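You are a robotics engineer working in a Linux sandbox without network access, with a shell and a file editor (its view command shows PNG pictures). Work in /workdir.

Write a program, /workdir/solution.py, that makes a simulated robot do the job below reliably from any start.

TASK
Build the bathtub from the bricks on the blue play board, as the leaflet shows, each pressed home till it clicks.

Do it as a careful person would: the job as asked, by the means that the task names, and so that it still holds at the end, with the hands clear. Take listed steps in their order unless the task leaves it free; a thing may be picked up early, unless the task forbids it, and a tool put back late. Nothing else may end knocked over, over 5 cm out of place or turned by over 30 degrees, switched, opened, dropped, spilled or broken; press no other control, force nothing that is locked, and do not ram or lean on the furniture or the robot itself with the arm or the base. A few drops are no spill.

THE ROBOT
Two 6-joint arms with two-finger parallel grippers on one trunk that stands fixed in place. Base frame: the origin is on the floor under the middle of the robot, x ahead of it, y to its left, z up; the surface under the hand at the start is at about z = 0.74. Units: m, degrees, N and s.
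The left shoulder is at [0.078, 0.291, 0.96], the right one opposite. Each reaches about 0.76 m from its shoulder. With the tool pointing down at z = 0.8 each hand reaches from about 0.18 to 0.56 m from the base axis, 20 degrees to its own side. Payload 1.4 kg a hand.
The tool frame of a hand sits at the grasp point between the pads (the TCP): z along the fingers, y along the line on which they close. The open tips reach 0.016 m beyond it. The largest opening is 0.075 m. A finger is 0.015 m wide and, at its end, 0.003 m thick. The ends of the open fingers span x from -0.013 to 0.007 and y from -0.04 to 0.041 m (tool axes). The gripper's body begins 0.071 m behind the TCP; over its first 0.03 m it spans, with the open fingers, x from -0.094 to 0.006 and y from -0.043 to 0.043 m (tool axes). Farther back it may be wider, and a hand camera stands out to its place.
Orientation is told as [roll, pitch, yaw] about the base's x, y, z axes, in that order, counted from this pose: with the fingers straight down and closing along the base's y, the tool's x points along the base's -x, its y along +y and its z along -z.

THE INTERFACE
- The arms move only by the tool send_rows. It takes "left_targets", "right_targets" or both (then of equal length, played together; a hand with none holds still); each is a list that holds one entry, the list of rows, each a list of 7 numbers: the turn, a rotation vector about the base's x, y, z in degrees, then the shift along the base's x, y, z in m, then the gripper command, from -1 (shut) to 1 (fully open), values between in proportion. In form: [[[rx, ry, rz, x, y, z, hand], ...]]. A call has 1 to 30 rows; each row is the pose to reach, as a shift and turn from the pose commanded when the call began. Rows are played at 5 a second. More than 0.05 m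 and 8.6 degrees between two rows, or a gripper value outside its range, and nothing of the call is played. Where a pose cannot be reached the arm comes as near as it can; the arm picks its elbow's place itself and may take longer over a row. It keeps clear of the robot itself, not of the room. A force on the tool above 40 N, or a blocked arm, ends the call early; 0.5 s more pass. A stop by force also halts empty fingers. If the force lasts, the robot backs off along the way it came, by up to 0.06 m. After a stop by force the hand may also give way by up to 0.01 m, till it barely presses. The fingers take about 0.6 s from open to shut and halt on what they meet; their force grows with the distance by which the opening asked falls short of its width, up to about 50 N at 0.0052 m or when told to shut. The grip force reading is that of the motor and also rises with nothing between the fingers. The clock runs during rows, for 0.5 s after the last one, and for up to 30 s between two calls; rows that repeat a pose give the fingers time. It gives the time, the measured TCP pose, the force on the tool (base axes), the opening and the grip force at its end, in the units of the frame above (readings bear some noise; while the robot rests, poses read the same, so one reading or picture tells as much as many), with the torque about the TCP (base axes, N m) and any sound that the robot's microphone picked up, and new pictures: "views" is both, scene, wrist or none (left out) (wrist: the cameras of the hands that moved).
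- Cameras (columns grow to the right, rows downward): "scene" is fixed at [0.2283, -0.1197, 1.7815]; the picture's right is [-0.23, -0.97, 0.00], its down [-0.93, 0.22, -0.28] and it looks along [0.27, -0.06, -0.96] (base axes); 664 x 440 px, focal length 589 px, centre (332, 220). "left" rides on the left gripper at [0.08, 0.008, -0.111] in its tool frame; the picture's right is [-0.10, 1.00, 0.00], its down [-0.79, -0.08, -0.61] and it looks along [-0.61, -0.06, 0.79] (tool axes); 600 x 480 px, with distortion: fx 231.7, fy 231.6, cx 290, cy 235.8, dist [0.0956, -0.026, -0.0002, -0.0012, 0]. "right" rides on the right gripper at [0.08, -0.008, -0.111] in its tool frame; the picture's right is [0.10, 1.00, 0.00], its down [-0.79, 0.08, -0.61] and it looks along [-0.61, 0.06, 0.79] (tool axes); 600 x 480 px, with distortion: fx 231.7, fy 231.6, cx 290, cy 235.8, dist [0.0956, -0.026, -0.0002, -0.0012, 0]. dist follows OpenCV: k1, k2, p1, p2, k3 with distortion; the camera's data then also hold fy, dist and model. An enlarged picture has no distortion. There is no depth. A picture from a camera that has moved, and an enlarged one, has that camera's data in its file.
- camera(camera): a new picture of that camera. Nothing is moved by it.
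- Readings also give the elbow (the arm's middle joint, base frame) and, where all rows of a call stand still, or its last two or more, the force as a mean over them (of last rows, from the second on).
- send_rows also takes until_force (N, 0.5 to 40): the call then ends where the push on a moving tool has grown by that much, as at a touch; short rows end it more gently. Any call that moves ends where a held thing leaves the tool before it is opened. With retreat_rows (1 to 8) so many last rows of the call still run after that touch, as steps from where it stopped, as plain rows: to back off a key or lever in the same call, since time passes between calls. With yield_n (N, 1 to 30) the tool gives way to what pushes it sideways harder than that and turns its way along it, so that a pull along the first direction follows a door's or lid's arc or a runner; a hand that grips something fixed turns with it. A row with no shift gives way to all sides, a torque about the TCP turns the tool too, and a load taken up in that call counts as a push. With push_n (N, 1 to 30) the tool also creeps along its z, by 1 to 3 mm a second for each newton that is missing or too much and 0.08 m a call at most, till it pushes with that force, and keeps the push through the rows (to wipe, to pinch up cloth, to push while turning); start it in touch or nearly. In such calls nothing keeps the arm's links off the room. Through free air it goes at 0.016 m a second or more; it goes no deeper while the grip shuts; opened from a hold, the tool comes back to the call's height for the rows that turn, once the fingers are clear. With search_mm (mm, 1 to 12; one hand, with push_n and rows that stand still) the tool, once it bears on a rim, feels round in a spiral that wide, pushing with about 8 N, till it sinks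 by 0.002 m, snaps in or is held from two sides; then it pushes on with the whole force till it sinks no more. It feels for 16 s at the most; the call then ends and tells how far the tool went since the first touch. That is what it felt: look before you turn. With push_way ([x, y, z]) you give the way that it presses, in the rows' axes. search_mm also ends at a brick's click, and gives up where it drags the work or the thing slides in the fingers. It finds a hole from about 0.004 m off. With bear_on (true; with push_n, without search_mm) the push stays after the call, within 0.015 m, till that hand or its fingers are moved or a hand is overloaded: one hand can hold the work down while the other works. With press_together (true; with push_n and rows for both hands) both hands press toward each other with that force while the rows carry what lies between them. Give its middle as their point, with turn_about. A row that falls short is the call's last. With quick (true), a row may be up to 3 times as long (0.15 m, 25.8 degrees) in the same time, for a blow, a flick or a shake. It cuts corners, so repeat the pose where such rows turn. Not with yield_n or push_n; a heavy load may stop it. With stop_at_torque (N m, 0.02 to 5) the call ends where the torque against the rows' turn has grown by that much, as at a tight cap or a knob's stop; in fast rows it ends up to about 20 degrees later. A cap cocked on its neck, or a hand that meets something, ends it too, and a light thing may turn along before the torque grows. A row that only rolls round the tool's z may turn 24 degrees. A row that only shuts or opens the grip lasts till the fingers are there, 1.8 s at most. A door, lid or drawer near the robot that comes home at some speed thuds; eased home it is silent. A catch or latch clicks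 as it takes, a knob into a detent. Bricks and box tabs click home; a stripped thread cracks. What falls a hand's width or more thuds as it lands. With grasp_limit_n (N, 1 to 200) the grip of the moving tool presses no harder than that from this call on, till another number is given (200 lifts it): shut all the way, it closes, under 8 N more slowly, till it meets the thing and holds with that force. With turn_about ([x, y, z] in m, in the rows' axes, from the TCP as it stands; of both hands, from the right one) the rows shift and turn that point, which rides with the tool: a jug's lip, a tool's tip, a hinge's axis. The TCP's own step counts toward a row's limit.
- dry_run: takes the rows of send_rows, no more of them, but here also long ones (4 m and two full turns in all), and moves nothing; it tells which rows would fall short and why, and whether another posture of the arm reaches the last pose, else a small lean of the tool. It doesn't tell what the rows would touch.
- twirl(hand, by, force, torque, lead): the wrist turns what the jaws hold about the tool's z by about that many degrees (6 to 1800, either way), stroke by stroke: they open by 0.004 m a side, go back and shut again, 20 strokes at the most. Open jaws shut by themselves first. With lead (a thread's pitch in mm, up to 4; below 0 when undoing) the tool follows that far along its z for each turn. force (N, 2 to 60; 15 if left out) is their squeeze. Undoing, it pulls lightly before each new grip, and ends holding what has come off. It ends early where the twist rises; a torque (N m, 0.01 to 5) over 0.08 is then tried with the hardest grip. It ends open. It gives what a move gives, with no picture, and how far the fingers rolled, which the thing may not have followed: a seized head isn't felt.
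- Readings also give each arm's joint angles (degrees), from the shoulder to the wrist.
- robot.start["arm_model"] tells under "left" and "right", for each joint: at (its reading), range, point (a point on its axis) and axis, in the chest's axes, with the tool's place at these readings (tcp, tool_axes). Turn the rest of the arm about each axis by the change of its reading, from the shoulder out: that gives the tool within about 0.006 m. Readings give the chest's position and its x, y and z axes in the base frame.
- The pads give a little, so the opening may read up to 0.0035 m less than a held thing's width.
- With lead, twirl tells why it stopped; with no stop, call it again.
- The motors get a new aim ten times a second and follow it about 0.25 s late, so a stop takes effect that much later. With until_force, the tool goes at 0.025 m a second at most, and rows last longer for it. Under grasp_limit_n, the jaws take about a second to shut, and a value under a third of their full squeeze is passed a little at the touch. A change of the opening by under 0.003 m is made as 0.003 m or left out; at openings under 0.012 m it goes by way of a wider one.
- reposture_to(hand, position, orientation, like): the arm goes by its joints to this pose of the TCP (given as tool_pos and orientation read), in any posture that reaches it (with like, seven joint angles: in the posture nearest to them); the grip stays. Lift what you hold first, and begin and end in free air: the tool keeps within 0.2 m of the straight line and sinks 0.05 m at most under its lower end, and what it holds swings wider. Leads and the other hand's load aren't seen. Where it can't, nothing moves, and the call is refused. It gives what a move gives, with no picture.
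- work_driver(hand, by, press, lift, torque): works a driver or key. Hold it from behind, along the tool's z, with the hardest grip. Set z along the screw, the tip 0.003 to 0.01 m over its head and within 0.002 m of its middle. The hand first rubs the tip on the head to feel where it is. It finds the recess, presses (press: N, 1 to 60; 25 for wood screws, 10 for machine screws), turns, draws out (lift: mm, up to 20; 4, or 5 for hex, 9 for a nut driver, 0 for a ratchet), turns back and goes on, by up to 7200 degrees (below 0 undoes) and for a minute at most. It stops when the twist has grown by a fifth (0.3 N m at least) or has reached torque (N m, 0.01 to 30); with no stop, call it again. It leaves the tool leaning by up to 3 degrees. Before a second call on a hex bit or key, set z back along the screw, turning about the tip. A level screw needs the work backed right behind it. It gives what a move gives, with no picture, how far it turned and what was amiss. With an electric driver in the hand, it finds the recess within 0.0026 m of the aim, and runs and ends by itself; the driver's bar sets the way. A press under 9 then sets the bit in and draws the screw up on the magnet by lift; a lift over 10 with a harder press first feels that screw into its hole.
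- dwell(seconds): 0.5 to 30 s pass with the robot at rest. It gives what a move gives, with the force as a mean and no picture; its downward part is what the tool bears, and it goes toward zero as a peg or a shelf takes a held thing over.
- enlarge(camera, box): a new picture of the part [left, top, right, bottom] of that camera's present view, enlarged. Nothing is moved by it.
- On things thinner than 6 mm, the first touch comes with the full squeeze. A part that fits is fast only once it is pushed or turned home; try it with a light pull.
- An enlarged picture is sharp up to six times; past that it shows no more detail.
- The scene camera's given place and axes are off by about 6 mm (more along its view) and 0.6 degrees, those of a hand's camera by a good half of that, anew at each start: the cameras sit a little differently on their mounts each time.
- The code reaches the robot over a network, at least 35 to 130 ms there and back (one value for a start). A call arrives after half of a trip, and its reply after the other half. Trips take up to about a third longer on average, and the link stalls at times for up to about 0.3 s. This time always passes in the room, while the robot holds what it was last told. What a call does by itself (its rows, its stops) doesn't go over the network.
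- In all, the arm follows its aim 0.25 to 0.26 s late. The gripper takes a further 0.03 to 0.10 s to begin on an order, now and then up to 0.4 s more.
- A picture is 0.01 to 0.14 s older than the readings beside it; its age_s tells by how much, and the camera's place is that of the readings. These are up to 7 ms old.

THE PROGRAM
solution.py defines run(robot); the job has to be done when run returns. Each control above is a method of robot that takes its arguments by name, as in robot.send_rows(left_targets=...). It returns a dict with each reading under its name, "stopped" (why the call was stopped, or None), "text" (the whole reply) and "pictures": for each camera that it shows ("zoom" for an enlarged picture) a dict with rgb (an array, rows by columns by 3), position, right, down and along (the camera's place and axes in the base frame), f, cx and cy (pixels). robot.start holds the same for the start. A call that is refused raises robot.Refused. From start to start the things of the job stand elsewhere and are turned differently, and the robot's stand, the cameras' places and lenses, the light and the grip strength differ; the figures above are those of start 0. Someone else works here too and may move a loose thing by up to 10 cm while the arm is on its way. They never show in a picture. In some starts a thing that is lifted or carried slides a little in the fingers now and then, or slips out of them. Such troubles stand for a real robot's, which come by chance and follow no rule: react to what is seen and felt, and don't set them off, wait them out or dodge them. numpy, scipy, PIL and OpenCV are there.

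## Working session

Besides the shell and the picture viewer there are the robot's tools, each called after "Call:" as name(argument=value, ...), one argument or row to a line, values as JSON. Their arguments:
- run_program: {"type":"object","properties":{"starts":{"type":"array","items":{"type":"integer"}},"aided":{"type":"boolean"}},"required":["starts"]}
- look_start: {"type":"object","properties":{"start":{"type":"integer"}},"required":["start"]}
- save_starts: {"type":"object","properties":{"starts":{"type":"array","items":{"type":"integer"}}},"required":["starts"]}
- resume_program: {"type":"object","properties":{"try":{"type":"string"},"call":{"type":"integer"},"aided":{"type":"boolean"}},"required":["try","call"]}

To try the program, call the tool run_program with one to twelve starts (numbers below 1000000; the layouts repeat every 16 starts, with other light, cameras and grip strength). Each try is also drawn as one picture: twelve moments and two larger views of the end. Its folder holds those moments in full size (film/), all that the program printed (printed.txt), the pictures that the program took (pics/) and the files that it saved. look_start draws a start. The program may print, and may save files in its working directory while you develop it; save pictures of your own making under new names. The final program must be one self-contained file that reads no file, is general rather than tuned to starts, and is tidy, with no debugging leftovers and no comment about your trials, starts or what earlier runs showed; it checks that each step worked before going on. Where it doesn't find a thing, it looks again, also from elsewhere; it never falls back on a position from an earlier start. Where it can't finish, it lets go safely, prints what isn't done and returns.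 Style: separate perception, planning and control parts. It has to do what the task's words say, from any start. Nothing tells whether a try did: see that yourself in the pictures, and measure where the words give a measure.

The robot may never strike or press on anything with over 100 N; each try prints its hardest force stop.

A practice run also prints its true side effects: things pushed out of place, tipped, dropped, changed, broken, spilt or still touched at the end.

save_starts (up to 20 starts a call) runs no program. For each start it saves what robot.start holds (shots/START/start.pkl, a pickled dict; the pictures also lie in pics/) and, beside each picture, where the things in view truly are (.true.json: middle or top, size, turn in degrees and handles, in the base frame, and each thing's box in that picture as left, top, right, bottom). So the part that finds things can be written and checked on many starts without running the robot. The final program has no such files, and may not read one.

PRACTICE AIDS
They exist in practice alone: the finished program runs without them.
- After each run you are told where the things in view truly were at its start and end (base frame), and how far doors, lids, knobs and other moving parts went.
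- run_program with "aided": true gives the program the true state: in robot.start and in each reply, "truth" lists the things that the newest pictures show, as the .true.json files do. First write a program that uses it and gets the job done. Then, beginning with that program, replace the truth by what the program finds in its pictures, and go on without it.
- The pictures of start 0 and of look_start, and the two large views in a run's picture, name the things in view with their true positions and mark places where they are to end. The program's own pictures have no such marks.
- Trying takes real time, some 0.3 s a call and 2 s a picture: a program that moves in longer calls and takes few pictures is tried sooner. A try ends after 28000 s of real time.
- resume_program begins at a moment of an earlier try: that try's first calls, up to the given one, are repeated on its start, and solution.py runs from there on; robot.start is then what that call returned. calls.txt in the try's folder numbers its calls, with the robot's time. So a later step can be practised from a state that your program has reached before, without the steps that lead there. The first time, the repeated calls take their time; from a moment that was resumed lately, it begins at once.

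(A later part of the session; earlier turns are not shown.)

```bash
cd /workdir/dev; cat g2_kin.py g4_plan.py
```

```text
# =============================================================================
# Planning: reach, clearance, grasps and routes
# =============================================================================

POINTING_DOWN = np.diag([-1.0, 1.0, -1.0])


class Kinematics:
    """Joint angles to tool pose and back, for an arm whose joints 2 to 4 are parallel."""

    def __init__(self, model, chest):
        used = [i for i, (low, high) in enumerate(model["range"]) if high > low]
        self.rest, self.limits = np.array(model["at"])[used], np.array(model["range"])[used]
        self.points = 1000 * np.array(model["point"])[used] + chest
        self.axes = unit(np.array(model["axis"])[used])
        self.tool = pose(Rotation.from_matrix(np.array(model["tool_axes"]).T).as_matrix(),
                         1000 * np.array(model["tcp"]) + chest)
        self.foot = self.points[0, :2]
        self.wrist = self.points[4] + self.axes[4] * ((self.points[5] - self.points[4]) @ self.axes[4])
        self.outward = np.cross(self.axes[1], Z)
        self.wrist_in_tool = apply(inverse(self.tool), self.wrist)
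        self.reach = np.linalg.norm(np.diff([*self.points[1:4], self.wrist], axis=0), axis=1).sum()

    def forward(self, angles):
        result = np.eye(4)
        for point, axis, angle in zip(self.points, self.axes, angles - self.rest):
            rotation = turn(axis * angle)
            result = result @ pose(rotation, point - rotation @ point)
        return result @ self.tool

    def bearing(self, tool):
        return heading(tool[:2, 3] - self.foot)

    def torques(self, angles, point, force):
        """The joints' torques (N m) with which the tool exerts a force at a point."""
        result, chain = [], np.eye(4)
        for origin, axis, angle in zip(self.points, self.axes, angles - self.rest):
            result.append(chain[:3, :3] @ axis @ np.cross(point - apply(chain, origin), force) / 1000)
            rotation = turn(axis * angle)
            chain = chain @ pose(rotation, origin - rotation @ origin)
        return np.array(result)

    def _flat(self, v):
        return complex(v @ self.outward, -v[2])

    @staticmethod
    def _swing(axis, a, b):
        return np.degrees(np.arctan2(axis @ np.cross(a, b), a @ b - (a @ axis) * (b @ axis)))

    def solve(self, tool):
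        """Joint angles with the elbow up, and the arm's reserve of length (below 0: out of reach)."""
        motion = tool @ inverse(self.tool)
        wrist = apply(motion, self.wrist) - self.points[0]
        pan = wrap(heading(wrist) - heading(self.wrist - self.points[0]))
        back = turn(-pan * Z)
        rotation, wrist = back @ motion[:3, :3], back @ wrist + self.points[0]
        bend, lean, roll = self.axes[1], self.axes[4], self.axes[5]
        aim = rotation @ roll
        side = np.sign(bend @ np.cross(lean, roll))
        fifth = side * np.degrees(np.arcsin(np.clip(aim @ bend, -1, 1)) - np.arcsin(roll @ bend))
        pitch = self._swing(bend, turn(lean * fifth) @ roll, aim)
        sixth = self._swing(roll, lean, (turn(bend * pitch) @ turn(lean * fifth)).T @ rotation @ lean)
        upper, lower = self._flat(self.points[2] - self.points[1]), self._flat(self.points[3] - self.points[2])
        span = self._flat(wrist - turn(bend * pitch) @ (self.wrist - self.points[3]) - self.points[1])
        cosine = (abs(span) ** 2 - abs(upper) ** 2 - abs(lower) ** 2) / (2 * abs(upper) * abs(lower))
        third = np.arccos(np.clip(cosine, -1, 1)) - np.angle(lower / upper)
        second, third = np.degrees([np.angle(span / (upper + lower * np.exp(1j * third))), third])
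        angles = self.rest + [pan * self.axes[0, 2], second, third, pitch - second - third, fifth, sixth]
        angles[3:] = wrap(angles[3:])
        return angles, abs(upper) + abs(lower) - abs(span)

    def within_reach(self, tool):
        """A quick test that rules out poses whose wrist is plainly too far away."""
        wrist = apply(tool, self.wrist_in_tool) - self.points[0]
        shoulder = self.points[1] - self.points[0]
        return np.hypot(norm(wrist[:2]) - norm(shoulder[:2]), wrist[2] - shoulder[2]) < self.reach - 15

    def margin(self, tool):
        """How far the pose is from the arm's limits, in degrees or, for its length, millimetres."""
        angles, reserve = self.solve(tool)
        return min(reserve, (angles - self.limits[:, 0]).min(), (self.limits[:, 1] - angles).min())


def read_pose(reply, side):
    rotation = Rotation.from_euler("xyz", reply[side + "_orientation"], degrees=True).as_matrix()
    return pose(rotation @ POINTING_DOWN, 1000 * np.array(reply[side + "_tool_pos"]))



def straight(start, goal, pace):
    """Poses on the straight way to the goal, at most pace millimetres apart."""
    step = difference(goal, start)
    count = int(max(norm(step[:3]), 5 * norm(step[3:])) / pace) + 1
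    return [blend(start, goal, (i + 1) / count) for i in range(count)]


def swing(arm, start, goal):
    """Joint angles from start to goal, easing in and out."""
    step = difference(arm.pose_at(goal), arm.pose_at(start))
    count = int(max(norm(step[:3]) / 32, norm(step[3:]) / 5.5, np.abs(goal - start).max() / 7)) + 2
    shares = np.arange(1, count + 1) / count
    return [start + (goal - start) * (0.6 * share + 0.2 * (1 - np.cos(np.pi * share))) for share in shares]


LOOKOUTS = {"left": (-14, -36), "right": (20, -4, -28)}


def lookout(arm, bearing):
    """A pose high over the table from which the hand's camera looks nearly straight down."""
    side = 90 if arm.side == "right" else -90
    return shift(*arm.kinematics.foot) @ spin(Z, bearing) @ pose(
        turn(side * Z) @ turn(22 * Y) @ POINTING_DOWN, (385, 0, TABLE + 215))


def resting(arm):
    """A pose out of the other arm's way."""
    return shift(*arm.kinematics.foot) @ spin(Z, -25 if arm.side == "right" else 20) @ pose(
        POINTING_DOWN, (270, 0, TABLE + 190))


def pad_points(heights, spacing):
    """Points (x, z) spread over a finger's inner face, and the finger's thickness there."""
    points = []
    for z in heights:
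        back = FINGER_TIP_BACK[0] - 0.84 * (TIP - z)
        thickness = np.interp(z, *np.array([FINGER_ROOT, FINGER_KINK, FINGER_TIP_OUTER]).T[:0:-1])
        points += [(x, thickness, z) for x in np.linspace(back, 6.2, int((6.2 - back) / spacing) + 2)]
    return np.array(points)


PAD = pad_points(np.arange(TIP, -8, -0.75), 0.75) * [1, 0, 1]
FINGER = np.vstack([pad_points((16, 13, 10, 6, 2), 4), pad_points((-4, -11, -18, -26, -38, -50, -62), 9)])
HOUSING = np.array([*product(np.linspace(-92, 4, 7), np.linspace(-48, 48, 7), [-73]),
                    *product((66, 80, 94), (-20, 0, 20), (-97, -125)),
                    *product((-45, 0, 40), (-40, 0, 40), [-125])])


def gripper_points(opening):
    """Points on the gripper's skin in the tool's frame, and the extra room that each one needs."""
    fingers = np.vstack([on_finger(FINGER * [1, face, 1], opening, side) for face in (0, 1) for side in (-1, 1)])
    points = np.vstack([fingers, HOUSING])
    return points, np.clip(-points[:, 2] / 12, 0, 7)


@dataclass
class Scene:
    """What is known of the table: the board, the loose bricks, and the base with what is built on it."""

    board: Board = None
    loose: list = field(default_factory=list)
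    tub: Part = None

    @property
    def parts(self):
        return self.loose + [self.tub] * (self.tub is not None)

    def without(self, part):
        return Scene(self.board, [p for p in self.loose if p is not part], None if self.tub is part else self.tub)

    def missing(self, built):
        """The kinds of which fewer are known than the rest of the leaflet needs."""
        needed = [BASE] + [step.kind for step in LEAFLET[built:]]
        return [kind for kind in KINDS if sum(part.kind == kind for part in self.parts) < needed.count(kind)]

    def take_in(self, view, seen, built):
        """Replace what was known of the area that a view covers by what is seen there."""
        back = inverse(view.camera)
        kept = [part for part in self.parts if part.fresh
                or not view.usable(view.project(apply(back @ part.place, part.kind.corners)), 12).all()]
        needed = [BASE] + [step.kind for step in LEAFLET[built:]]
        self.loose, self.tub = [], None
        for part in without_doubles(kept + seen):
            if part.kind in needed:
                needed.remove(part.kind)
                if part.kind == BASE:
                    self.tub = part
                else:
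                    self.loose.append(part)

    def gap(self, points, room=0.0):
        """The least distance of the points from any part, less the room that they need."""
        least, room = 40.0, np.broadcast_to(room, len(points))
        for part in self.parts:
            local = apply(inverse(part.place), points)
            near = ((local > part.model.low - least) & (local < part.model.high + least)).all(1)
            if near.any():
                least = min(least, (part.model.distance(local[near]) - room[near]).min())
        return least

    def admits(self, tool, opening, gap):
        """Whether the gripper is clear of the parts, of the ground and of what stands behind the board."""
        points, room = gripper_points(opening)
        points = apply(tool, points)
        behind = points[:, 0] - np.polyval(self.board.back, points[:, 1]) - 0.2 * (points[:, 2] - TABLE)
        above = points[:, 2] - room - self.board.ground(points - [3, 0, 0])
        return behind.max() < 28 and above.min() > -1.5 and self.gap(points, room) >= gap


@dataclass(frozen=True, eq=False)
class Grasp:
    """The tool's pose in a brick's frame before and after the fingers shut, and how wide they are."""

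    hold: np.ndarray
    shut: np.ndarray
    width: float
    opening: float
    by_studs: bool
    lands: bool
    cost: float


def grips(kind, up, closing):
    """Ways to pinch a brick along one of its axes: (width, offset, tip height, by the studs, cost)."""
    size, height = 2 * abs(kind.half @ closing), 2 * abs(kind.half @ up)
    if size < 66 and not (closing[2] and kind.round):
        heights = (0.0,) if height < 10 else (9.0, 13.0, 4.0) if up[2] > 0 else (2.5,)
        yield from ((size, 0.0, tip, False, i + 4 * (size > 60)) for i, tip in enumerate(heights))
    count = round(size / PITCH)
    if not closing[2] and up[2] >= 0 and (count > 4 or count > 2 and kind.height == PLATE):
        for first, span in product(range(1, count), (4, 2, 1)):
            if first + span < count and (span > 1 or count == 3):
                offset = (first + span / 2 - count / 2) * PITCH
                yield ((span - 1) * PITCH + 2 * STUD_RADIUS, offset, kind.height if up[2] else 2.0, True,
                       10 + 2 * (span < 4) + 0.3 * abs(offset))


@cache
def grasps(kind, up, leaning):
    """Grasps of a brick whose own axis up points upward, the best first; leaning allows a slanted tool."""
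    up, result = np.array(up), []
    middle, height = kind.height / 2 * Z, 2 * abs(kind.half @ up)
    ground = middle @ up - height / 2 - STUD_HEIGHT * (up[2] < 0)
    spread = range(0, 360, 15) if kind.round and up[2] and leaning else range(0, 360, 90)
    for closing in (turn(up * angle) @ np.roll(np.abs(up), 1) for angle in spread):
        along, square = np.cross(up, closing), closing.round() if not kind.round or not up[2] else X
        if up[2] <= 0 and square[2]:
            continue
        length = abs(kind.half @ np.cross(up, square))
        for width, offset, tip, by_studs, price in grips(kind, up, square):
            rolls = (0, -8, 8, -15, 15, -22, 22) if leaning and up[2] > 0 and height > 10 and not by_studs else (0,)
            for pitch, roll in product(range(-40, 36, 5) if leaning else (0,), rolls):
                axes = np.c_[along, closing, -up] @ turn(pitch * Y) @ turn(roll * X)
                pad = PAD @ axes.T
                depth = pad @ up - (pad @ up).min()
                touching = pad[depth < (STUD_HEIGHT if by_studs and up[2] else min(height - tip, 12))]
                slant = np.radians(abs(roll))
                opening = width + 3.7 if by_studs else min(WIDEST, width + 12 + height * np.sin(slant))
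                rise = ground + tip - (pad @ up).min() + opening / 2 * np.sin(slant)
                if by_studs and not up[2]:
                    shifts = [(kind.height - middle[2] - touching[:, 2].min()) * along[2] + (touching @ along).mean()]
                elif by_studs:
                    rows = np.unique((kind.studs @ along).round())
                    shifts = list(rows) if abs(pitch) > 5 or len(rows) == 1 else list(rows[1:] - PITCH / 2)
                else:
                    shifts = [s for s in (0, -4.2, 4.2, -14, 14, -24, 24, -36, 36) if abs(s) < length - 2]
                for slip in shifts:
                    position = (middle - up * (middle @ up) + offset * closing + rise * up
                                + (slip - (touching @ along).mean()) * along)
                    cost = price + 0.5 * abs(pitch) + 1.2 * abs(roll) + 0.4 * abs(slip)
                    upright = pose(axes @ turn(-roll * X), position)
                    hold = pose(axes, position + (upright[:3, 2] - axes[:, 2]) @ closing * closing * (TIP - 6))
                    result.append(Grasp(hold, upright, width, opening, by_studs,
                                        tip == 0 or by_studs and up[2] > 0, cost))
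    return sorted(result, key=lambda grasp: grasp.cost)


def backed_off(tool, distance):
    return tool @ shift(0, 0, -distance)


def workable(arm, scene, tool, opening, gap):
    """Whether the arm can come to this pose along the tool's axis and lift something from it."""
    return (all(arm.margin(p) > 4 for p in (tool, shift(0, 0, 14) @ tool, backed_off(tool, 40)))
            and all(scene.admits(backed_off(tool, distance), opening, gap) for distance in (0, 12, 26, 40)))


def turned(kind):
    """The turns about its upright that leave a brick as it was."""
    return [spin(Z, angle) for angle in range(0, 360, max(kind.symmetry, 15))]


def release_opening(grasp):
    return grasp.opening if grasp.by_studs else grasp.width + 3.5


@cache
def building_grasps(step):
    """Grasps, in the frame of the step's place, that leave the fingers room among the bricks set before."""
    built = Scene(tub=Part(BASE, pose(), tub_model(LEAFLET.index(step))))
    options = []
    for grasp in grasps(step.kind, tuple(Z), False):
        tool = step.place @ grasp.hold
        gap = min(built.gap(apply(tool, gripper_points(opening)[0]))
                  for opening in (grasp.width - 1, release_opening(grasp)))
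        if gap > 1.0:
            options.append((grasp.cost + angle_between(tool[:3, 0], -Y) / 12 + 3 * max(0, 2.5 - gap), grasp))
    options.sort(key=lambda option: option[0])
    return [grasp for cost, grasp in options if cost < options[0][0] + 6]


def plan_direct(arm, scene, part, step):
    """A grasp with which this arm can take the brick and set it, and the brick's pose that goes with it."""
    if part.tilt < 30:
        others = scene.without(part)
        for gap, grasp in product((5, 2.5), building_grasps(step)):
            if arm.margin(scene.tub.place @ step.place @ grasp.hold) > 4:
                places = sorted((part.place @ t for t in turned(part.kind)), key=lambda p: -arm.margin(p @ grasp.hold))
                for place in places:
                    if workable(arm, others, place @ grasp.hold, grasp.opening, gap):
                        return grasp, place
    return None


def picks(arms, scene, part):
    """Ways to pick a part up at all, the best first, as (arm, grasp)."""
    others, up = scene.without(part), up_axis(part.place)
    near = sorted(arms, key=lambda arm: norm(arm.kinematics.foot - part.middle[:2]))
    near = [arm for arm in near if norm(arm.kinematics.foot - part.middle[:2]) < 720]
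    options = grasps(part.kind, tuple(up), True)
    if up[2] <= 0:
        options = [grasp for grasp in options if abs(grasp.hold[:3, 2] @ up) < 0.85]
    for gap, grasp, arm in product((5, 2), options, near):
        tool = part.place @ grasp.hold
        if arm.kinematics.within_reach(tool) and workable(arm, others, tool, grasp.opening, gap):
            yield arm, grasp


def attitudes(part, grasp):
    """Orientations in which to set a held part down: upright, or a quarter turn nearer to it."""
    up = up_axis(part.place)
    if up[2] > 0:
        return [np.eye(3)]
    closing, tool = grasp.shut[:3, 1], grasp.shut[:3, 2]
    new_up = -unit(tool - up * (tool @ up))
    if new_up[2] < 0.9 and up[2] == 0:
        return []
    axes = np.array([closing, np.cross(new_up, closing), new_up])
    return [axes @ turn(unit(np.cross(up, new_up)) * lean) for lean in (10, 15, 20)]


def plan_set_down(arm, scene, part, grasp, spots, yaws=range(0, 360, 20)):
    """A pose over one of the spots in which the arm can set the held part down, well clear of the others."""
    others = scene.without(part)
    body = np.vstack([part.model.edges[::6, :3], part.model.corners])
    for spot, attitude in product(spots, attitudes(part, grasp)):
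        places = [set_on(pose(turn(yaw * Z) @ attitude), part.kind, spot) for yaw in yaws]
        places = [place for place in places if arm.kinematics.within_reach(place @ grasp.shut)]
        for place in sorted(places, key=lambda p: abs(arm.angles_for(p @ grasp.shut)[5]))[:4]:
            points = apply(place, body)
            if (np.ptp(scene.board.ground(np.r_[points, points + 12 * X * (spot[2] == TABLE)])) == 0 or part.kind == BASE) \
                    and others.gap(points) > (8 if part.kind == BASE else 24) \
                    and workable(arm, others, place @ grasp.shut, grasp.opening, 8):
                return place
    return None


def parking_spots(builder, scene, near):
    """Spots on the table before the board that the building arm reaches with its tool upright."""
    spots = [np.array([np.polyval(scene.board.front, y) - distance, y, TABLE])
             for y in np.arange(*scene.board.ends, 25) for distance in (60, 110)]
    spots = [spot for spot in spots if 250 < norm(spot[:2] - builder.kinematics.foot) < 430]
    return sorted(spots, key=lambda spot: norm(spot - near))


def plan_ferry(arms, scene, part, spots, yaws=range(0, 360, 20)):
    """An arm, a grasp and a pose that bring a part to one of the spots."""
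    for arm, grasp in islice(picks(arms, scene, part), 40):
        reachable = [spot for spot in spots if norm(spot[:2] - arm.kinematics.foot) < 600]
        place = plan_set_down(arm, scene, part, grasp, reachable, yaws)
        if place is not None:
            return arm, grasp, place
    return None


def sites(builder, scene):
    """Poses for the base at the board's front edge where the arm reaches all of the tub, the emptiest first."""
    options = []
    for y in np.arange(scene.board.ends[0] + 90, scene.board.ends[1] - 90, 15):
        site = pose(turn(-90 * Z), (np.polyval(scene.board.front, y) + 50, y, BOARD))
        margin = min(builder.margin(shift(0, 0, 25) @ site @ step.place @ building_grasps(step)[0].hold)
                     for step in LEAFLET)
        if margin > 3:
            options.append((len(in_the_way(scene, site)) - min(margin, 10) / 6 + abs(y - scene.tub.middle[1]) / 300, site))
    return [site for _, site in sorted(options, key=lambda option: option[0])]


def in_the_way(scene, site):
    there = Scene(tub=Part(BASE, site, model_of(BASE)))
    return [part for part in scene.loose if there.gap(apply(part.place, part.model.edges[::4, :3])) < 16]


def raised(arm, tool, height):
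    """The pose lifted to at least this height, and drawn in toward the arm as far as its reach asks."""
    tool = shift(0, 0, max(0.0, height - tool[2, 3])) @ tool
    inward = shift(*8 * unit(arm.kinematics.foot - tool[:2, 3]))
    for _ in range(25):
        if arm.margin(tool) > 2:
            break
        tool = inward @ tool
    return tool


def route(arm, scene, goal, opening, load=()):
    """Joint angles that lead to the goal over all parts; load holds points of a held part, in the tool's frame."""
    points = np.vstack([gripper_points(opening)[0], *load])
    for height in (0, *range(int(BOARD) + 60, int(BOARD) + 220, 25)):
        start, end = raised(arm, arm.pose, height), raised(arm, goal, height)
        across = swing(arm, arm.angles_for(start), arm.angles_for(end))
        swept = [apply(arm.pose_at(angles), points) for angles in across[1:-1]]
        if all(p[:, 2].min() > BOARD + 10 and scene.gap(p) > 12 for p in swept):
            break
    up, down = [[arm.angles_for(p) for p in straight(a, b, 20)] * (norm(difference(a, b)) > 1)
                for a, b in ((arm.pose, start), (end, goal))]
    return up + across + down
```

```bash
cd /workdir/dev; cat g1_vision.py; cat x_dev.py /tmp/e.py
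```

```text
# =============================================================================
# Perception: fitting the edges of known shapes to pictures
# =============================================================================

OUTLINE, STUD_RIM, HOLE_RIM, STUD_SIDE = range(4)


class Model:
    """Edges and solids of one brick or of several that are stacked square to each other."""

    def __init__(self, members, spacing=2.0, rim_points=12):
        self.members = members
        boxes, cylinders, edges = [], [], []
        for index, (kind, place) in enumerate(members):
            centre = place[:3, 3]
            half = np.abs(place[:3, :3] @ kind.half)
            top = centre[2] + kind.height
            if kind.round:
                cylinders.append([*centre[:2], half[0], centre[2], top, index, OUTLINE])
                count = int(2 * np.pi * half[0] / spacing)
                edges += [self._circle(centre[:2], z, half[0], count, OUTLINE, index) for z in (centre[2], top)]
            else:
                low, high = centre - half * [1, 1, 0], centre + half * [1, 1, 2]
                boxes.append([low, high])
                edges += self._box_edges(low, high, spacing, index)
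            for stud in apply(place, kind.studs):
                cylinders.append([*stud[:2], STUD_RADIUS, top, top + STUD_HEIGHT, index, STUD_SIDE])
                edges.append(self._circle(stud[:2], top + STUD_HEIGHT, STUD_RADIUS, rim_points, STUD_RIM, index))
                edges.append(self._circle(stud[:2], top + STUD_HEIGHT, HOLE_RADIUS, rim_points, HOLE_RIM, index))
        self.boxes = np.array(boxes, np.float32).reshape(-1, 2, 3)
        cylinders = np.array(cylinders, np.float32)
        feet = np.c_[cylinders[:, :2], cylinders[:, 3] + 1]
        self.cylinders = cylinders[~self._in_boxes(feet)]
        edges = np.vstack(edges)
        self.edges = edges[~self._in_boxes(edges[:, :3])]
        self.low, self.high = self.edges[:, :3].min(0), self.edges[:, :3].max(0)
        self.centre = (self.low + self.high) / 2
        self.corners = np.array(list(product(*zip(self.low, self.high))))

    @staticmethod
    def _circle(centre, z, radius, count, label, index):
        a = (np.arange(count) + 0.5) * 2 * np.pi / count
        rows = np.zeros((count, 8))
        rows[:, 0], rows[:, 1], rows[:, 2] = centre[0] + radius * np.cos(a), centre[1] + radius * np.sin(a), z
        rows[:, 3], rows[:, 4], rows[:, 6], rows[:, 7] = -np.sin(a), np.cos(a), label, index
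        return rows

    @staticmethod
    def _box_edges(low, high, spacing, index):
        result = []
        for axis in range(3):
            a, b = [i for i in range(3) if i != axis]
            count = max(2, int((high[axis] - low[axis] - 2) / spacing))
            for u in (low[a], high[a]):
                for v in (low[b], high[b]):
                    rows = np.zeros((count, 8))
                    rows[:, axis] = np.linspace(low[axis] + 1.5, high[axis] - 1.5, count)
                    rows[:, a], rows[:, b], rows[:, 3 + axis], rows[:, 7] = u, v, 1, index
                    result.append(rows)
        return result

    def _in_boxes(self, points):
        p = points[:, None]
        return ((p > self.boxes[:, 0] + 0.3) & (p < self.boxes[:, 1] - 0.3)).all(2).any(1)

    def hides(self, points, eye, grow=-0.12):
        """Which points the model's solids hide from the eye (both in the model's frame)."""
        p = np.asarray(points, np.float32)
        d = unit(np.asarray(eye, np.float32) - p).astype(np.float32)
        d[np.abs(d) < 1e-6] = 1e-6
        hidden = np.zeros(len(p), bool)
        for low, high in self.boxes:
            t0, t1 = (low - grow - p) / d, (high + grow - p) / d
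            leave = np.maximum(t0, t1).min(1)
            hidden |= (np.minimum(t0, t1).max(1) < leave) & (leave > 0)
        rest = np.flatnonzero(~hidden)
        p, d, c = p[rest, :, None], d[rest, :, None], self.cylinders.T
        ox, oy = p[:, 0] - c[0], p[:, 1] - c[1]
        flat = d[:, 0] ** 2 + d[:, 1] ** 2
        room = (c[2] + grow) ** 2 * flat - (ox * d[:, 1] - oy * d[:, 0]) ** 2
        i, j = np.nonzero(room > 0)
        p, d, flat = p[i, :, 0], d[i, :, 0], flat[i, 0]
        middle, reach = -(ox[i, j] * d[:, 0] + oy[i, j] * d[:, 1]) / flat, np.sqrt(room[i, j]) / flat
        t0, t1 = (c[3, j] - grow - p[:, 2]) / d[:, 2], (c[4, j] + grow - p[:, 2]) / d[:, 2]
        leave = np.minimum(middle + reach, np.maximum(t0, t1))
        hit = (np.maximum(middle - reach, np.minimum(t0, t1)) < leave) & (leave > 0)
        hidden[rest[i[hit]]] = True
        return hidden

    def distance(self, points):
        """How far each point is from the model's solids (0 inside)."""
        p, c = np.asarray(points, np.float32)[:, None], self.cylinders
        outside = np.maximum(np.maximum(self.boxes[:, 0] - p, p - self.boxes[:, 1]), 0)
        aside = np.maximum(np.linalg.norm(p[..., :2] - c[:, :2], axis=2) - c[:, 2], 0)
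        beyond = np.maximum(np.maximum(c[:, 3] - p[..., 2], p[..., 2] - c[:, 4]), 0)
        return np.c_[np.linalg.norm(outside, axis=2), np.hypot(aside, beyond)].min(1)

    def seen_from(self, eye):
        """Rows of (point, tangent, label, member) for all edges that face the eye."""
        rows = [self.edges]
        for shares, group in (([0.5], STUD_SIDE), (np.linspace(0.1, 0.9, 8), OUTLINE)):
            c = self.cylinders[self.cylinders[:, 6] == group]
            to_eye = eye[:2] - c[:, :2]
            base = np.arctan2(to_eye[:, 1], to_eye[:, 0])
            spread = np.arccos(np.clip(c[:, 2] / np.linalg.norm(to_eye, axis=1), 0, 1))
            for a in (base + spread, base - spread):
                for share in shares:
                    side = np.zeros((len(c), 8))
                    side[:, 0], side[:, 1] = c[:, 0] + c[:, 2] * np.cos(a), c[:, 1] + c[:, 2] * np.sin(a)
                    side[:, 2], side[:, 5] = c[:, 3] + share * (c[:, 4] - c[:, 3]), 1
                    side[:, 6], side[:, 7] = group, c[:, 5]
                    rows.append(side)
        rows = np.vstack(rows)
        return rows[~self.hides(rows[:, :3], eye)]


class Picture:
    """An undistorted picture, the camera's pose in the room, and its edge strengths."""

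    def __init__(self, rgb, f, centre, camera=None):
        self.rgb, self.f, self.centre, self.camera = np.ascontiguousarray(rgb), f, centre, camera
        self.size = np.array(self.rgb.shape[1::-1])
        self.smooth = cv2.GaussianBlur(self.rgb.astype(np.float32), (0, 0), 0.8) + 14
        self.blocked = np.zeros(self.rgb.shape[:2], np.uint8)
        self._responses = {}

    @classmethod
    def read(cls, data):
        axes = Rotation.from_matrix(np.array([data["right"], data["down"], data["along"]]).T).as_matrix()
        return cls(data["rgb"], data["f"], np.array([data["cx"], data["cy"]]) - 0.5,
                   pose(axes, 1000 * np.asarray(data["position"])))

    def project(self, points):
        points = np.asarray(points, float)
        return self.f * points[..., :2] / np.maximum(points[..., 2:], 1.0) + self.centre

    def ray(self, pixels):
        flat = (np.asarray(pixels, float) - self.centre) / self.f
        return np.concatenate([flat, np.ones_like(flat[..., :1])], -1)

    def usable(self, pixels, margin=3):
        inside = ((pixels >= margin) & (pixels < self.size - margin)).all(-1)
        at = np.clip(pixels.round().astype(int), 0, self.size - 1)
        return inside & (self.blocked[at[..., 1], at[..., 0]] == 0)

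    def sample(self, image, pixels):
        return cv2.remap(image, pixels.astype(np.float32), None, cv2.INTER_LINEAR, borderMode=cv2.BORDER_REPLICATE)

    def responses(self, step):
        """For eight directions: how clearly an edge with that normal runs through each cell."""
        if step not in self._responses:
            small = np.log(cv2.GaussianBlur(self.smooth, (0, 0), max(0.3, 0.35 * step)))
            gx, gy = cv2.Sobel(small, cv2.CV_32F, 1, 0, scale=1 / 8), cv2.Sobel(small, cv2.CV_32F, 0, 1, scale=1 / 8)
            xx, yy, xy = [cv2.transform(v, np.ones((1, 3), np.float32) / 3) for v in (gx * gx, gy * gy, gx * gy)]
            scale = (self.blocked == 0) / (xx + yy + (0.02 / step ** 0.5) ** 2)
            fields = [cv2.resize((v * scale).astype(np.float32), None, fx=1 / step, fy=1 / step,
                                 interpolation=cv2.INTER_AREA) for v in (xx - yy, 2 * xy)]
            a = np.arange(8) * np.pi / 4
            self._responses[step] = np.array([fields[0] * np.float32(np.cos(t)) + fields[1] * np.float32(np.sin(t))
                                              for t in a])
        return self._responses[step]


def project_edges(picture, rows, place):
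    """Camera points, pixels and picture normals of edge rows of a model at this pose."""
    points = apply(place, rows[:, :3])
    pixels = picture.project(points)
    tangents = picture.project(points + 0.1 * rows[:, 3:6] @ place[:3, :3].T) - pixels
    return points, pixels, unit(tangents[:, ::-1] * [1, -1])


def visible_edges(picture, model, place, screens=()):
    """Edge rows of the model that show in the picture; screens are other (model, pose) pairs."""
    rows = model.seen_from(inverse(place)[:3, 3])
    points = apply(place, rows[:, :3])
    keep = picture.usable(picture.project(points)) & (points[:, 2] > 20)
    for other, other_place in screens:
        back = inverse(other_place)
        keep[keep] = ~other.hides(apply(back, points[keep]), back[:3, 3], grow=0.6)
    return rows[keep]


@dataclass
class Fit:
    place: np.ndarray
    rows: np.ndarray
    support: np.ndarray
    information: np.ndarray

    @property
    def score(self):
        return float(self.support.mean()) if len(self.support) >= 12 else 0.0


def find_edges(picture, pixels, normals, reach):
    """Signed distance to the most likely edge along each normal, and that edge's contrast."""
    steps = np.arange(-reach - 2, reach + 3, dtype=np.float32)
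    profile = picture.sample(picture.smooth, pixels[:, None] + steps[None, :, None] * normals[:, None])
    profile /= profile.mean(1, keepdims=True)
    slope = np.sqrt(((profile[:, 2:] - profile[:, :-2]) ** 2).mean(2)) / 2
    before, here, after = slope[:, :-2], slope[:, 1:-1], slope[:, 2:]
    merit = ((here >= before) & (here > after)) * np.sqrt(here) * np.exp(-0.7 * (steps[2:-2] / reach) ** 2)
    index = np.arange(len(pixels)), merit.argmax(1)
    a, b, c = before[index], here[index], after[index]
    offset = steps[2:-2][index[1]] + np.clip(0.5 * (a - c) / np.minimum(a - 2 * b + c, -1e-9), -0.5, 0.5)
    return offset, b * (merit[index] > 0)


def adjust(sights, place, reach, prior):
    """One round of pulling edge rows onto the picture's edges; sights are (picture, rows) pairs."""
    matches = []
    for picture, rows in sights:
        _, pixels, normals = project_edges(picture, rows, place)
        offset, contrast = find_edges(picture, pixels, normals, reach)
        matches.append((picture, rows[:, :3], pixels + offset[:, None] * normals, normals, clarity(contrast)))
    for width in (0.8, 0.5, 0.35):
        information, pull = np.zeros((6, 6)), np.zeros(6)
        for picture, model_points, found, normals, trust in matches:
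            points = apply(place, model_points)
            miss = ((found - picture.project(points)) * normals).sum(1)
            along = picture.f / points[:, 2:] * np.c_[normals, -(normals * points[:, :2]).sum(1) / points[:, 2]]
            jacobian = np.c_[along, np.radians(np.cross(points - place[:3, 3], along))]
            weight = trust / (1 + (miss / (width * reach)) ** 2) ** 2 / (0.5 + 0.25 * reach) ** 2
            information += jacobian.T @ (weight[:, None] * jacobian)
            pull += jacobian.T @ (weight * miss)
        matrix = information + 0.02 * np.eye(6)
        if prior is not None:
            matrix, pull = matrix + prior[1], pull + prior[1] @ difference(prior[0], place)
        place = nudged(place, np.linalg.solve(matrix, pull))
    return place, information


def clarity(contrast):
    return contrast ** 2 / (contrast ** 2 + 0.012 ** 2)


def support_of(picture, rows, place):
    """For each edge row, from 0 to 1: whether the picture has an edge there."""
    if not len(rows):
        return np.zeros(0)
    _, pixels, normals = project_edges(picture, rows, place)
    offset, contrast = find_edges(picture, pixels, normals, 3)
    return clarity(contrast) * np.exp(-0.5 * (offset / 1.0) ** 2)


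def belief(place, axes, shifts, turns):
    """A prior for refine: the pose with its spreads along and about the given axes (camera frame)."""
    information = np.zeros((6, 6))
    information[:3, :3] = axes @ np.diag(np.asarray(shifts, float) ** -2) @ axes.T
    information[3:, 3:] = axes @ np.diag(np.asarray(turns, float) ** -2) @ axes.T
    return place, information


def refine(picture, model, place, reaches=(6, 4, 3, 2), screens=(), prior=None):
    """Fit the model's pose (camera frame) to the picture's edges."""
    information, rows = np.zeros((6, 6)), None
    for number, reach in enumerate(reaches):
        if number % 2 == 0:
            rows = visible_edges(picture, model, place, screens)
        if len(rows) < 12:
            return Fit(place, rows, np.zeros(len(rows)), information)
        place, information = adjust([(picture, rows)], place, reach, prior)
    return Fit(place, rows, support_of(picture, rows, place), information)


def slide(picture, rows, place, reach, step, weights=None):
    """Edge agreement for every shift of the projected edges within reach (pixels)."""
    cells = int(np.ceil(reach / step))
    maps = picture.responses(step)
    _, pixels, normals = project_edges(picture, rows, place)
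    at = ((pixels + 0.5) / step - 0.5).round().astype(int)
    bins = np.round(np.arctan2(normals[:, 1], normals[:, 0]) / (np.pi / 8)).astype(int) % 8
    total = np.zeros((2 * cells + 1, 2 * cells + 1), np.float32)
    weights = np.ones(len(rows)) if weights is None else weights
    height, width = maps.shape[1:]
    for (x, y), b, w in zip(at.tolist(), bins.tolist(), weights.tolist()):
        x0, x1, y0, y1 = max(x - cells, 0), min(x + cells + 1, width), max(y - cells, 0), min(y + cells + 1, height)
        if x0 < x1 and y0 < y1:
            total[y0 - y + cells:y1 - y + cells, x0 - x + cells:x1 - x + cells] += w * maps[b, y0:y1, x0:x1]
    return total / max(weights.sum(), 1e-9)


def peaks(table, count, step):
    """The best local maxima of a table from slide, as (value, shift in pixels)."""
    rows, columns = np.nonzero(table >= cv2.dilate(table, np.ones((5, 5), np.uint8)))
    order = np.argsort(-table[rows, columns])[:count]
    return [(float(table[rows[i], columns[i]]), step * (np.array([columns[i], rows[i]]) - len(table) // 2))
            for i in order]


def moved_in_view(picture, model, place, pixels):
    """The pose moved across the line of sight so that the model shows shifted by these pixels."""
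    centre = apply(place, model.centre)
    return shift(*(np.asarray(pixels) * centre[2] / picture.f), 0) @ place


# A finger in the tool's frame; y counts outward from its pad.
TIP, WIDEST = 16.0, 75.0
FINGER_TIP_OUTER, FINGER_KINK, FINGER_ROOT = (6.6, 2.5, TIP), (5.9, 7.5, -10.8), (6.6, 29.6, -65.4)
FINGER_TIP_FRONT, FINGER_TIP_BACK, FINGER_BACK = (5.1, 0.0, 16.5), (-8.0, 0.0, 15.7), (-41.6, 1.4, -24.0)


def on_finger(points, opening, side):
    return (np.array(points, float) + [0, opening / 2, 0]) * [1, side, 1]


def finger_edges(opening):
    rows = []
    for side in (-1, 1):
        for a, b, shares in ((FINGER_TIP_OUTER, FINGER_KINK, np.linspace(0.12, 0.9, 14)),
                             (FINGER_KINK, FINGER_ROOT, np.linspace(0.08, 0.7, 14)),
                             (FINGER_TIP_FRONT, FINGER_TIP_BACK, np.linspace(0.2, 0.8, 4 * (opening > 50))),
                             (FINGER_TIP_OUTER, FINGER_TIP_FRONT, np.linspace(0.3, 0.7, 3))):
            a, b = on_finger([a, b], opening, side)
            rows += [[*(a + share * (b - a)), *unit(b - a), OUTLINE, 0] for share in shares]
    return np.array(rows)


def locate_fingers(shots, guess):
    """The tool's pose in the hand camera's frame, from (picture, opening) pairs."""
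    sights = []
    for picture, opening in shots:
        rows = finger_edges(opening)
        sights.append((picture, rows[picture.usable(picture.project(apply(guess, rows[:, :3])))]))
    prior, best = belief(guess, np.eye(3), (5, 5, 6), (0.25, 0.25, 0.25)), (0.0, guess)
    for depth in (-8, -4, 0, 4, 8):
        place = nudged(guess, np.r_[depth * unit(guess[:3, 3]), 0, 0, 0])
        table = sum(slide(picture, rows, place, 50, 2) for picture, rows in sights)
        place = shift(*peaks(table, 1, 2)[0][1] * (place[2, 3] + 10) / sights[0][0].f, 0) @ place
        for reach in (6, 4, 3, 2, 2):
            place = adjust(sights, place, reach, prior)[0]
        score = np.concatenate([support_of(picture, rows, place) for picture, rows in sights]).mean()
        best = max(best, (score, place), key=lambda entry: entry[0])
    return best


def mask_gripper(picture, tool, opening, inner_faces=True):
    """Mark the pixels that the gripper covers; a held brick lies in front of the inner faces."""
    tip = [FINGER_TIP_OUTER, FINGER_TIP_FRONT, FINGER_KINK, (6, 0, -10.8)]
    root = [FINGER_KINK, (6, 0, -10.8), FINGER_ROOT, (6.6, 2, -65.4)]
    if inner_faces:
        tip, root = tip + [FINGER_TIP_BACK, FINGER_BACK], root + [FINGER_BACK, (-80, 3, -62), (-80, 29, -62)]
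    solids = [on_finger(part, opening, side) for part in (tip, root) for side in (-1, 1)]
    solids.append(np.array([(x, y, z) for x in (9, -94) for y in (-70, 70) for z in (-61, -75)], float))
    picture.blocked = np.zeros_like(picture.blocked)
    for solid in solids:
        corners = np.clip(picture.project(apply(tool, solid)), -2e4, 2e4).round().astype(np.int32)
        cv2.fillConvexPoly(picture.blocked, cv2.convexHull(corners), 1)
    margin = int(3 + 0.4 * picture.f / 150)
    picture.blocked = cv2.dilate(picture.blocked, np.ones((2 * margin + 1, 2 * margin + 1), np.uint8))
    picture._responses = {}



# ---- development helpers ----
import pickle, builtins, os
np.set_printoptions(suppress=True, linewidth=220, precision=2)
_out = open('out.txt', 'a', buffering=1)
def print(*a): builtins.print(*a, file=_out)
class Rec:
    def __init__(s, robot): s.robot = robot; s.start = robot.start; s.log = []; s.Refused = robot.Refused; s.truth = robot.start.get('truth', []); s.calls = 0
    def __getattr__(s, n):
        def f(**kw):
            r = getattr(s.robot, n)(**kw); s.calls += 1
            s.truth = r.get('truth', s.truth)
            s.log.append((n, kw, {k: v for k, v in r.items() if k not in ('pictures', 'truth')})); return r
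        return f
import time, sys, traceback
log = print
_n = [0]
def show(picture, fit, tag):
    img = picture.rgb.copy(); img[picture.blocked > 0] = img[picture.blocked > 0] * 0.7
    px = picture.project(apply(fit.place, fit.rows[:, :3]))
    for p, s in zip(px, fit.support): cv2.circle(img, tuple((np.clip(p, -99, 999) * 16).round().astype(int).tolist()), 9, (255, 255, 0) if s > .4 else (255, 0, 0), -1, cv2.LINE_AA, 4)
    _n[0] += 1; cv2.imwrite('d%03d_%s.jpg' % (_n[0], tag), img[..., ::-1]); _out.write('[%d]' % _n[0])
def keep(view, found):
    _n[0] += 1; pickle.dump(dict(rgb=view.rgb, f=view.f, centre=view.centre, camera=view.camera, blocked=view.blocked), open('v%03d.pkl' % _n[0], 'wb'))
    print('[%d] view' % _n[0], ' '.join('%s%d:%d' % (p.kind.colour[:2], len(p.kind.studs), 100 * p.evidence) for p in found))
def freeze(b, calls):
    def part(p): return dict(kind=KINDS.index(p.kind), place=p.place, evidence=p.evidence, level=p.level, view=id(p.view) if p.view is not None else None)
    def arm(a): return {k: (v if k != 'reply' else {x: y for x, y in v.items() if x not in ('pictures', 'arm_model')}) for k, v in a.__dict__.items() if k not in ('robot', 'kinematics')}
    d = dict(arms=[arm(a) for a in b.arms], board=b.scene.board.__dict__, loose=[part(p) for p in b.scene.loose], tub=part(b.scene.tub), built=b.built,
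             active=b.active.side, start=b.start0)
    pickle.dump(d, open('s%04d.pkl' % calls, 'wb'))
def thaw(robot, path):
    d = pickle.load(open(path, 'rb')); robot.start = d['start']; b = Builder(robot); b.start0 = d['start']; views = {None: None}
    for a, s in zip(b.arms, d['arms']): a.__dict__.update(s)
    b.built = d['built']; b.active = b.right if d['active'] == 'right' else b.left; b.calibrated = set(b.arms)
    def part(p): k = KINDS[p['kind']]; return Part(k, p['place'], tub_model(b.built) if k == BASE else model_of(k), p['evidence'], p['level'], False, views.setdefault(p['view'], object()))
    b.scene = Scene(Board(**d['board']), [part(p) for p in d['loose']], part(d['tub']))
    robot.calls = int(path[-8:-4]); return b
def run(robot):
    robot=Rec(robot); b=Builder(robot); b.start0=robot.start
    try:
        b.survey()
        while b.built<4:
            freeze(b,robot.calls); log('== call',robot.calls,'cpu %.0f'%time.process_time()); b.advance()
    except Exception: log(traceback.format_exc()[-900:])
    pickle.dump(robot.log,open('log.pkl','wb'))
```

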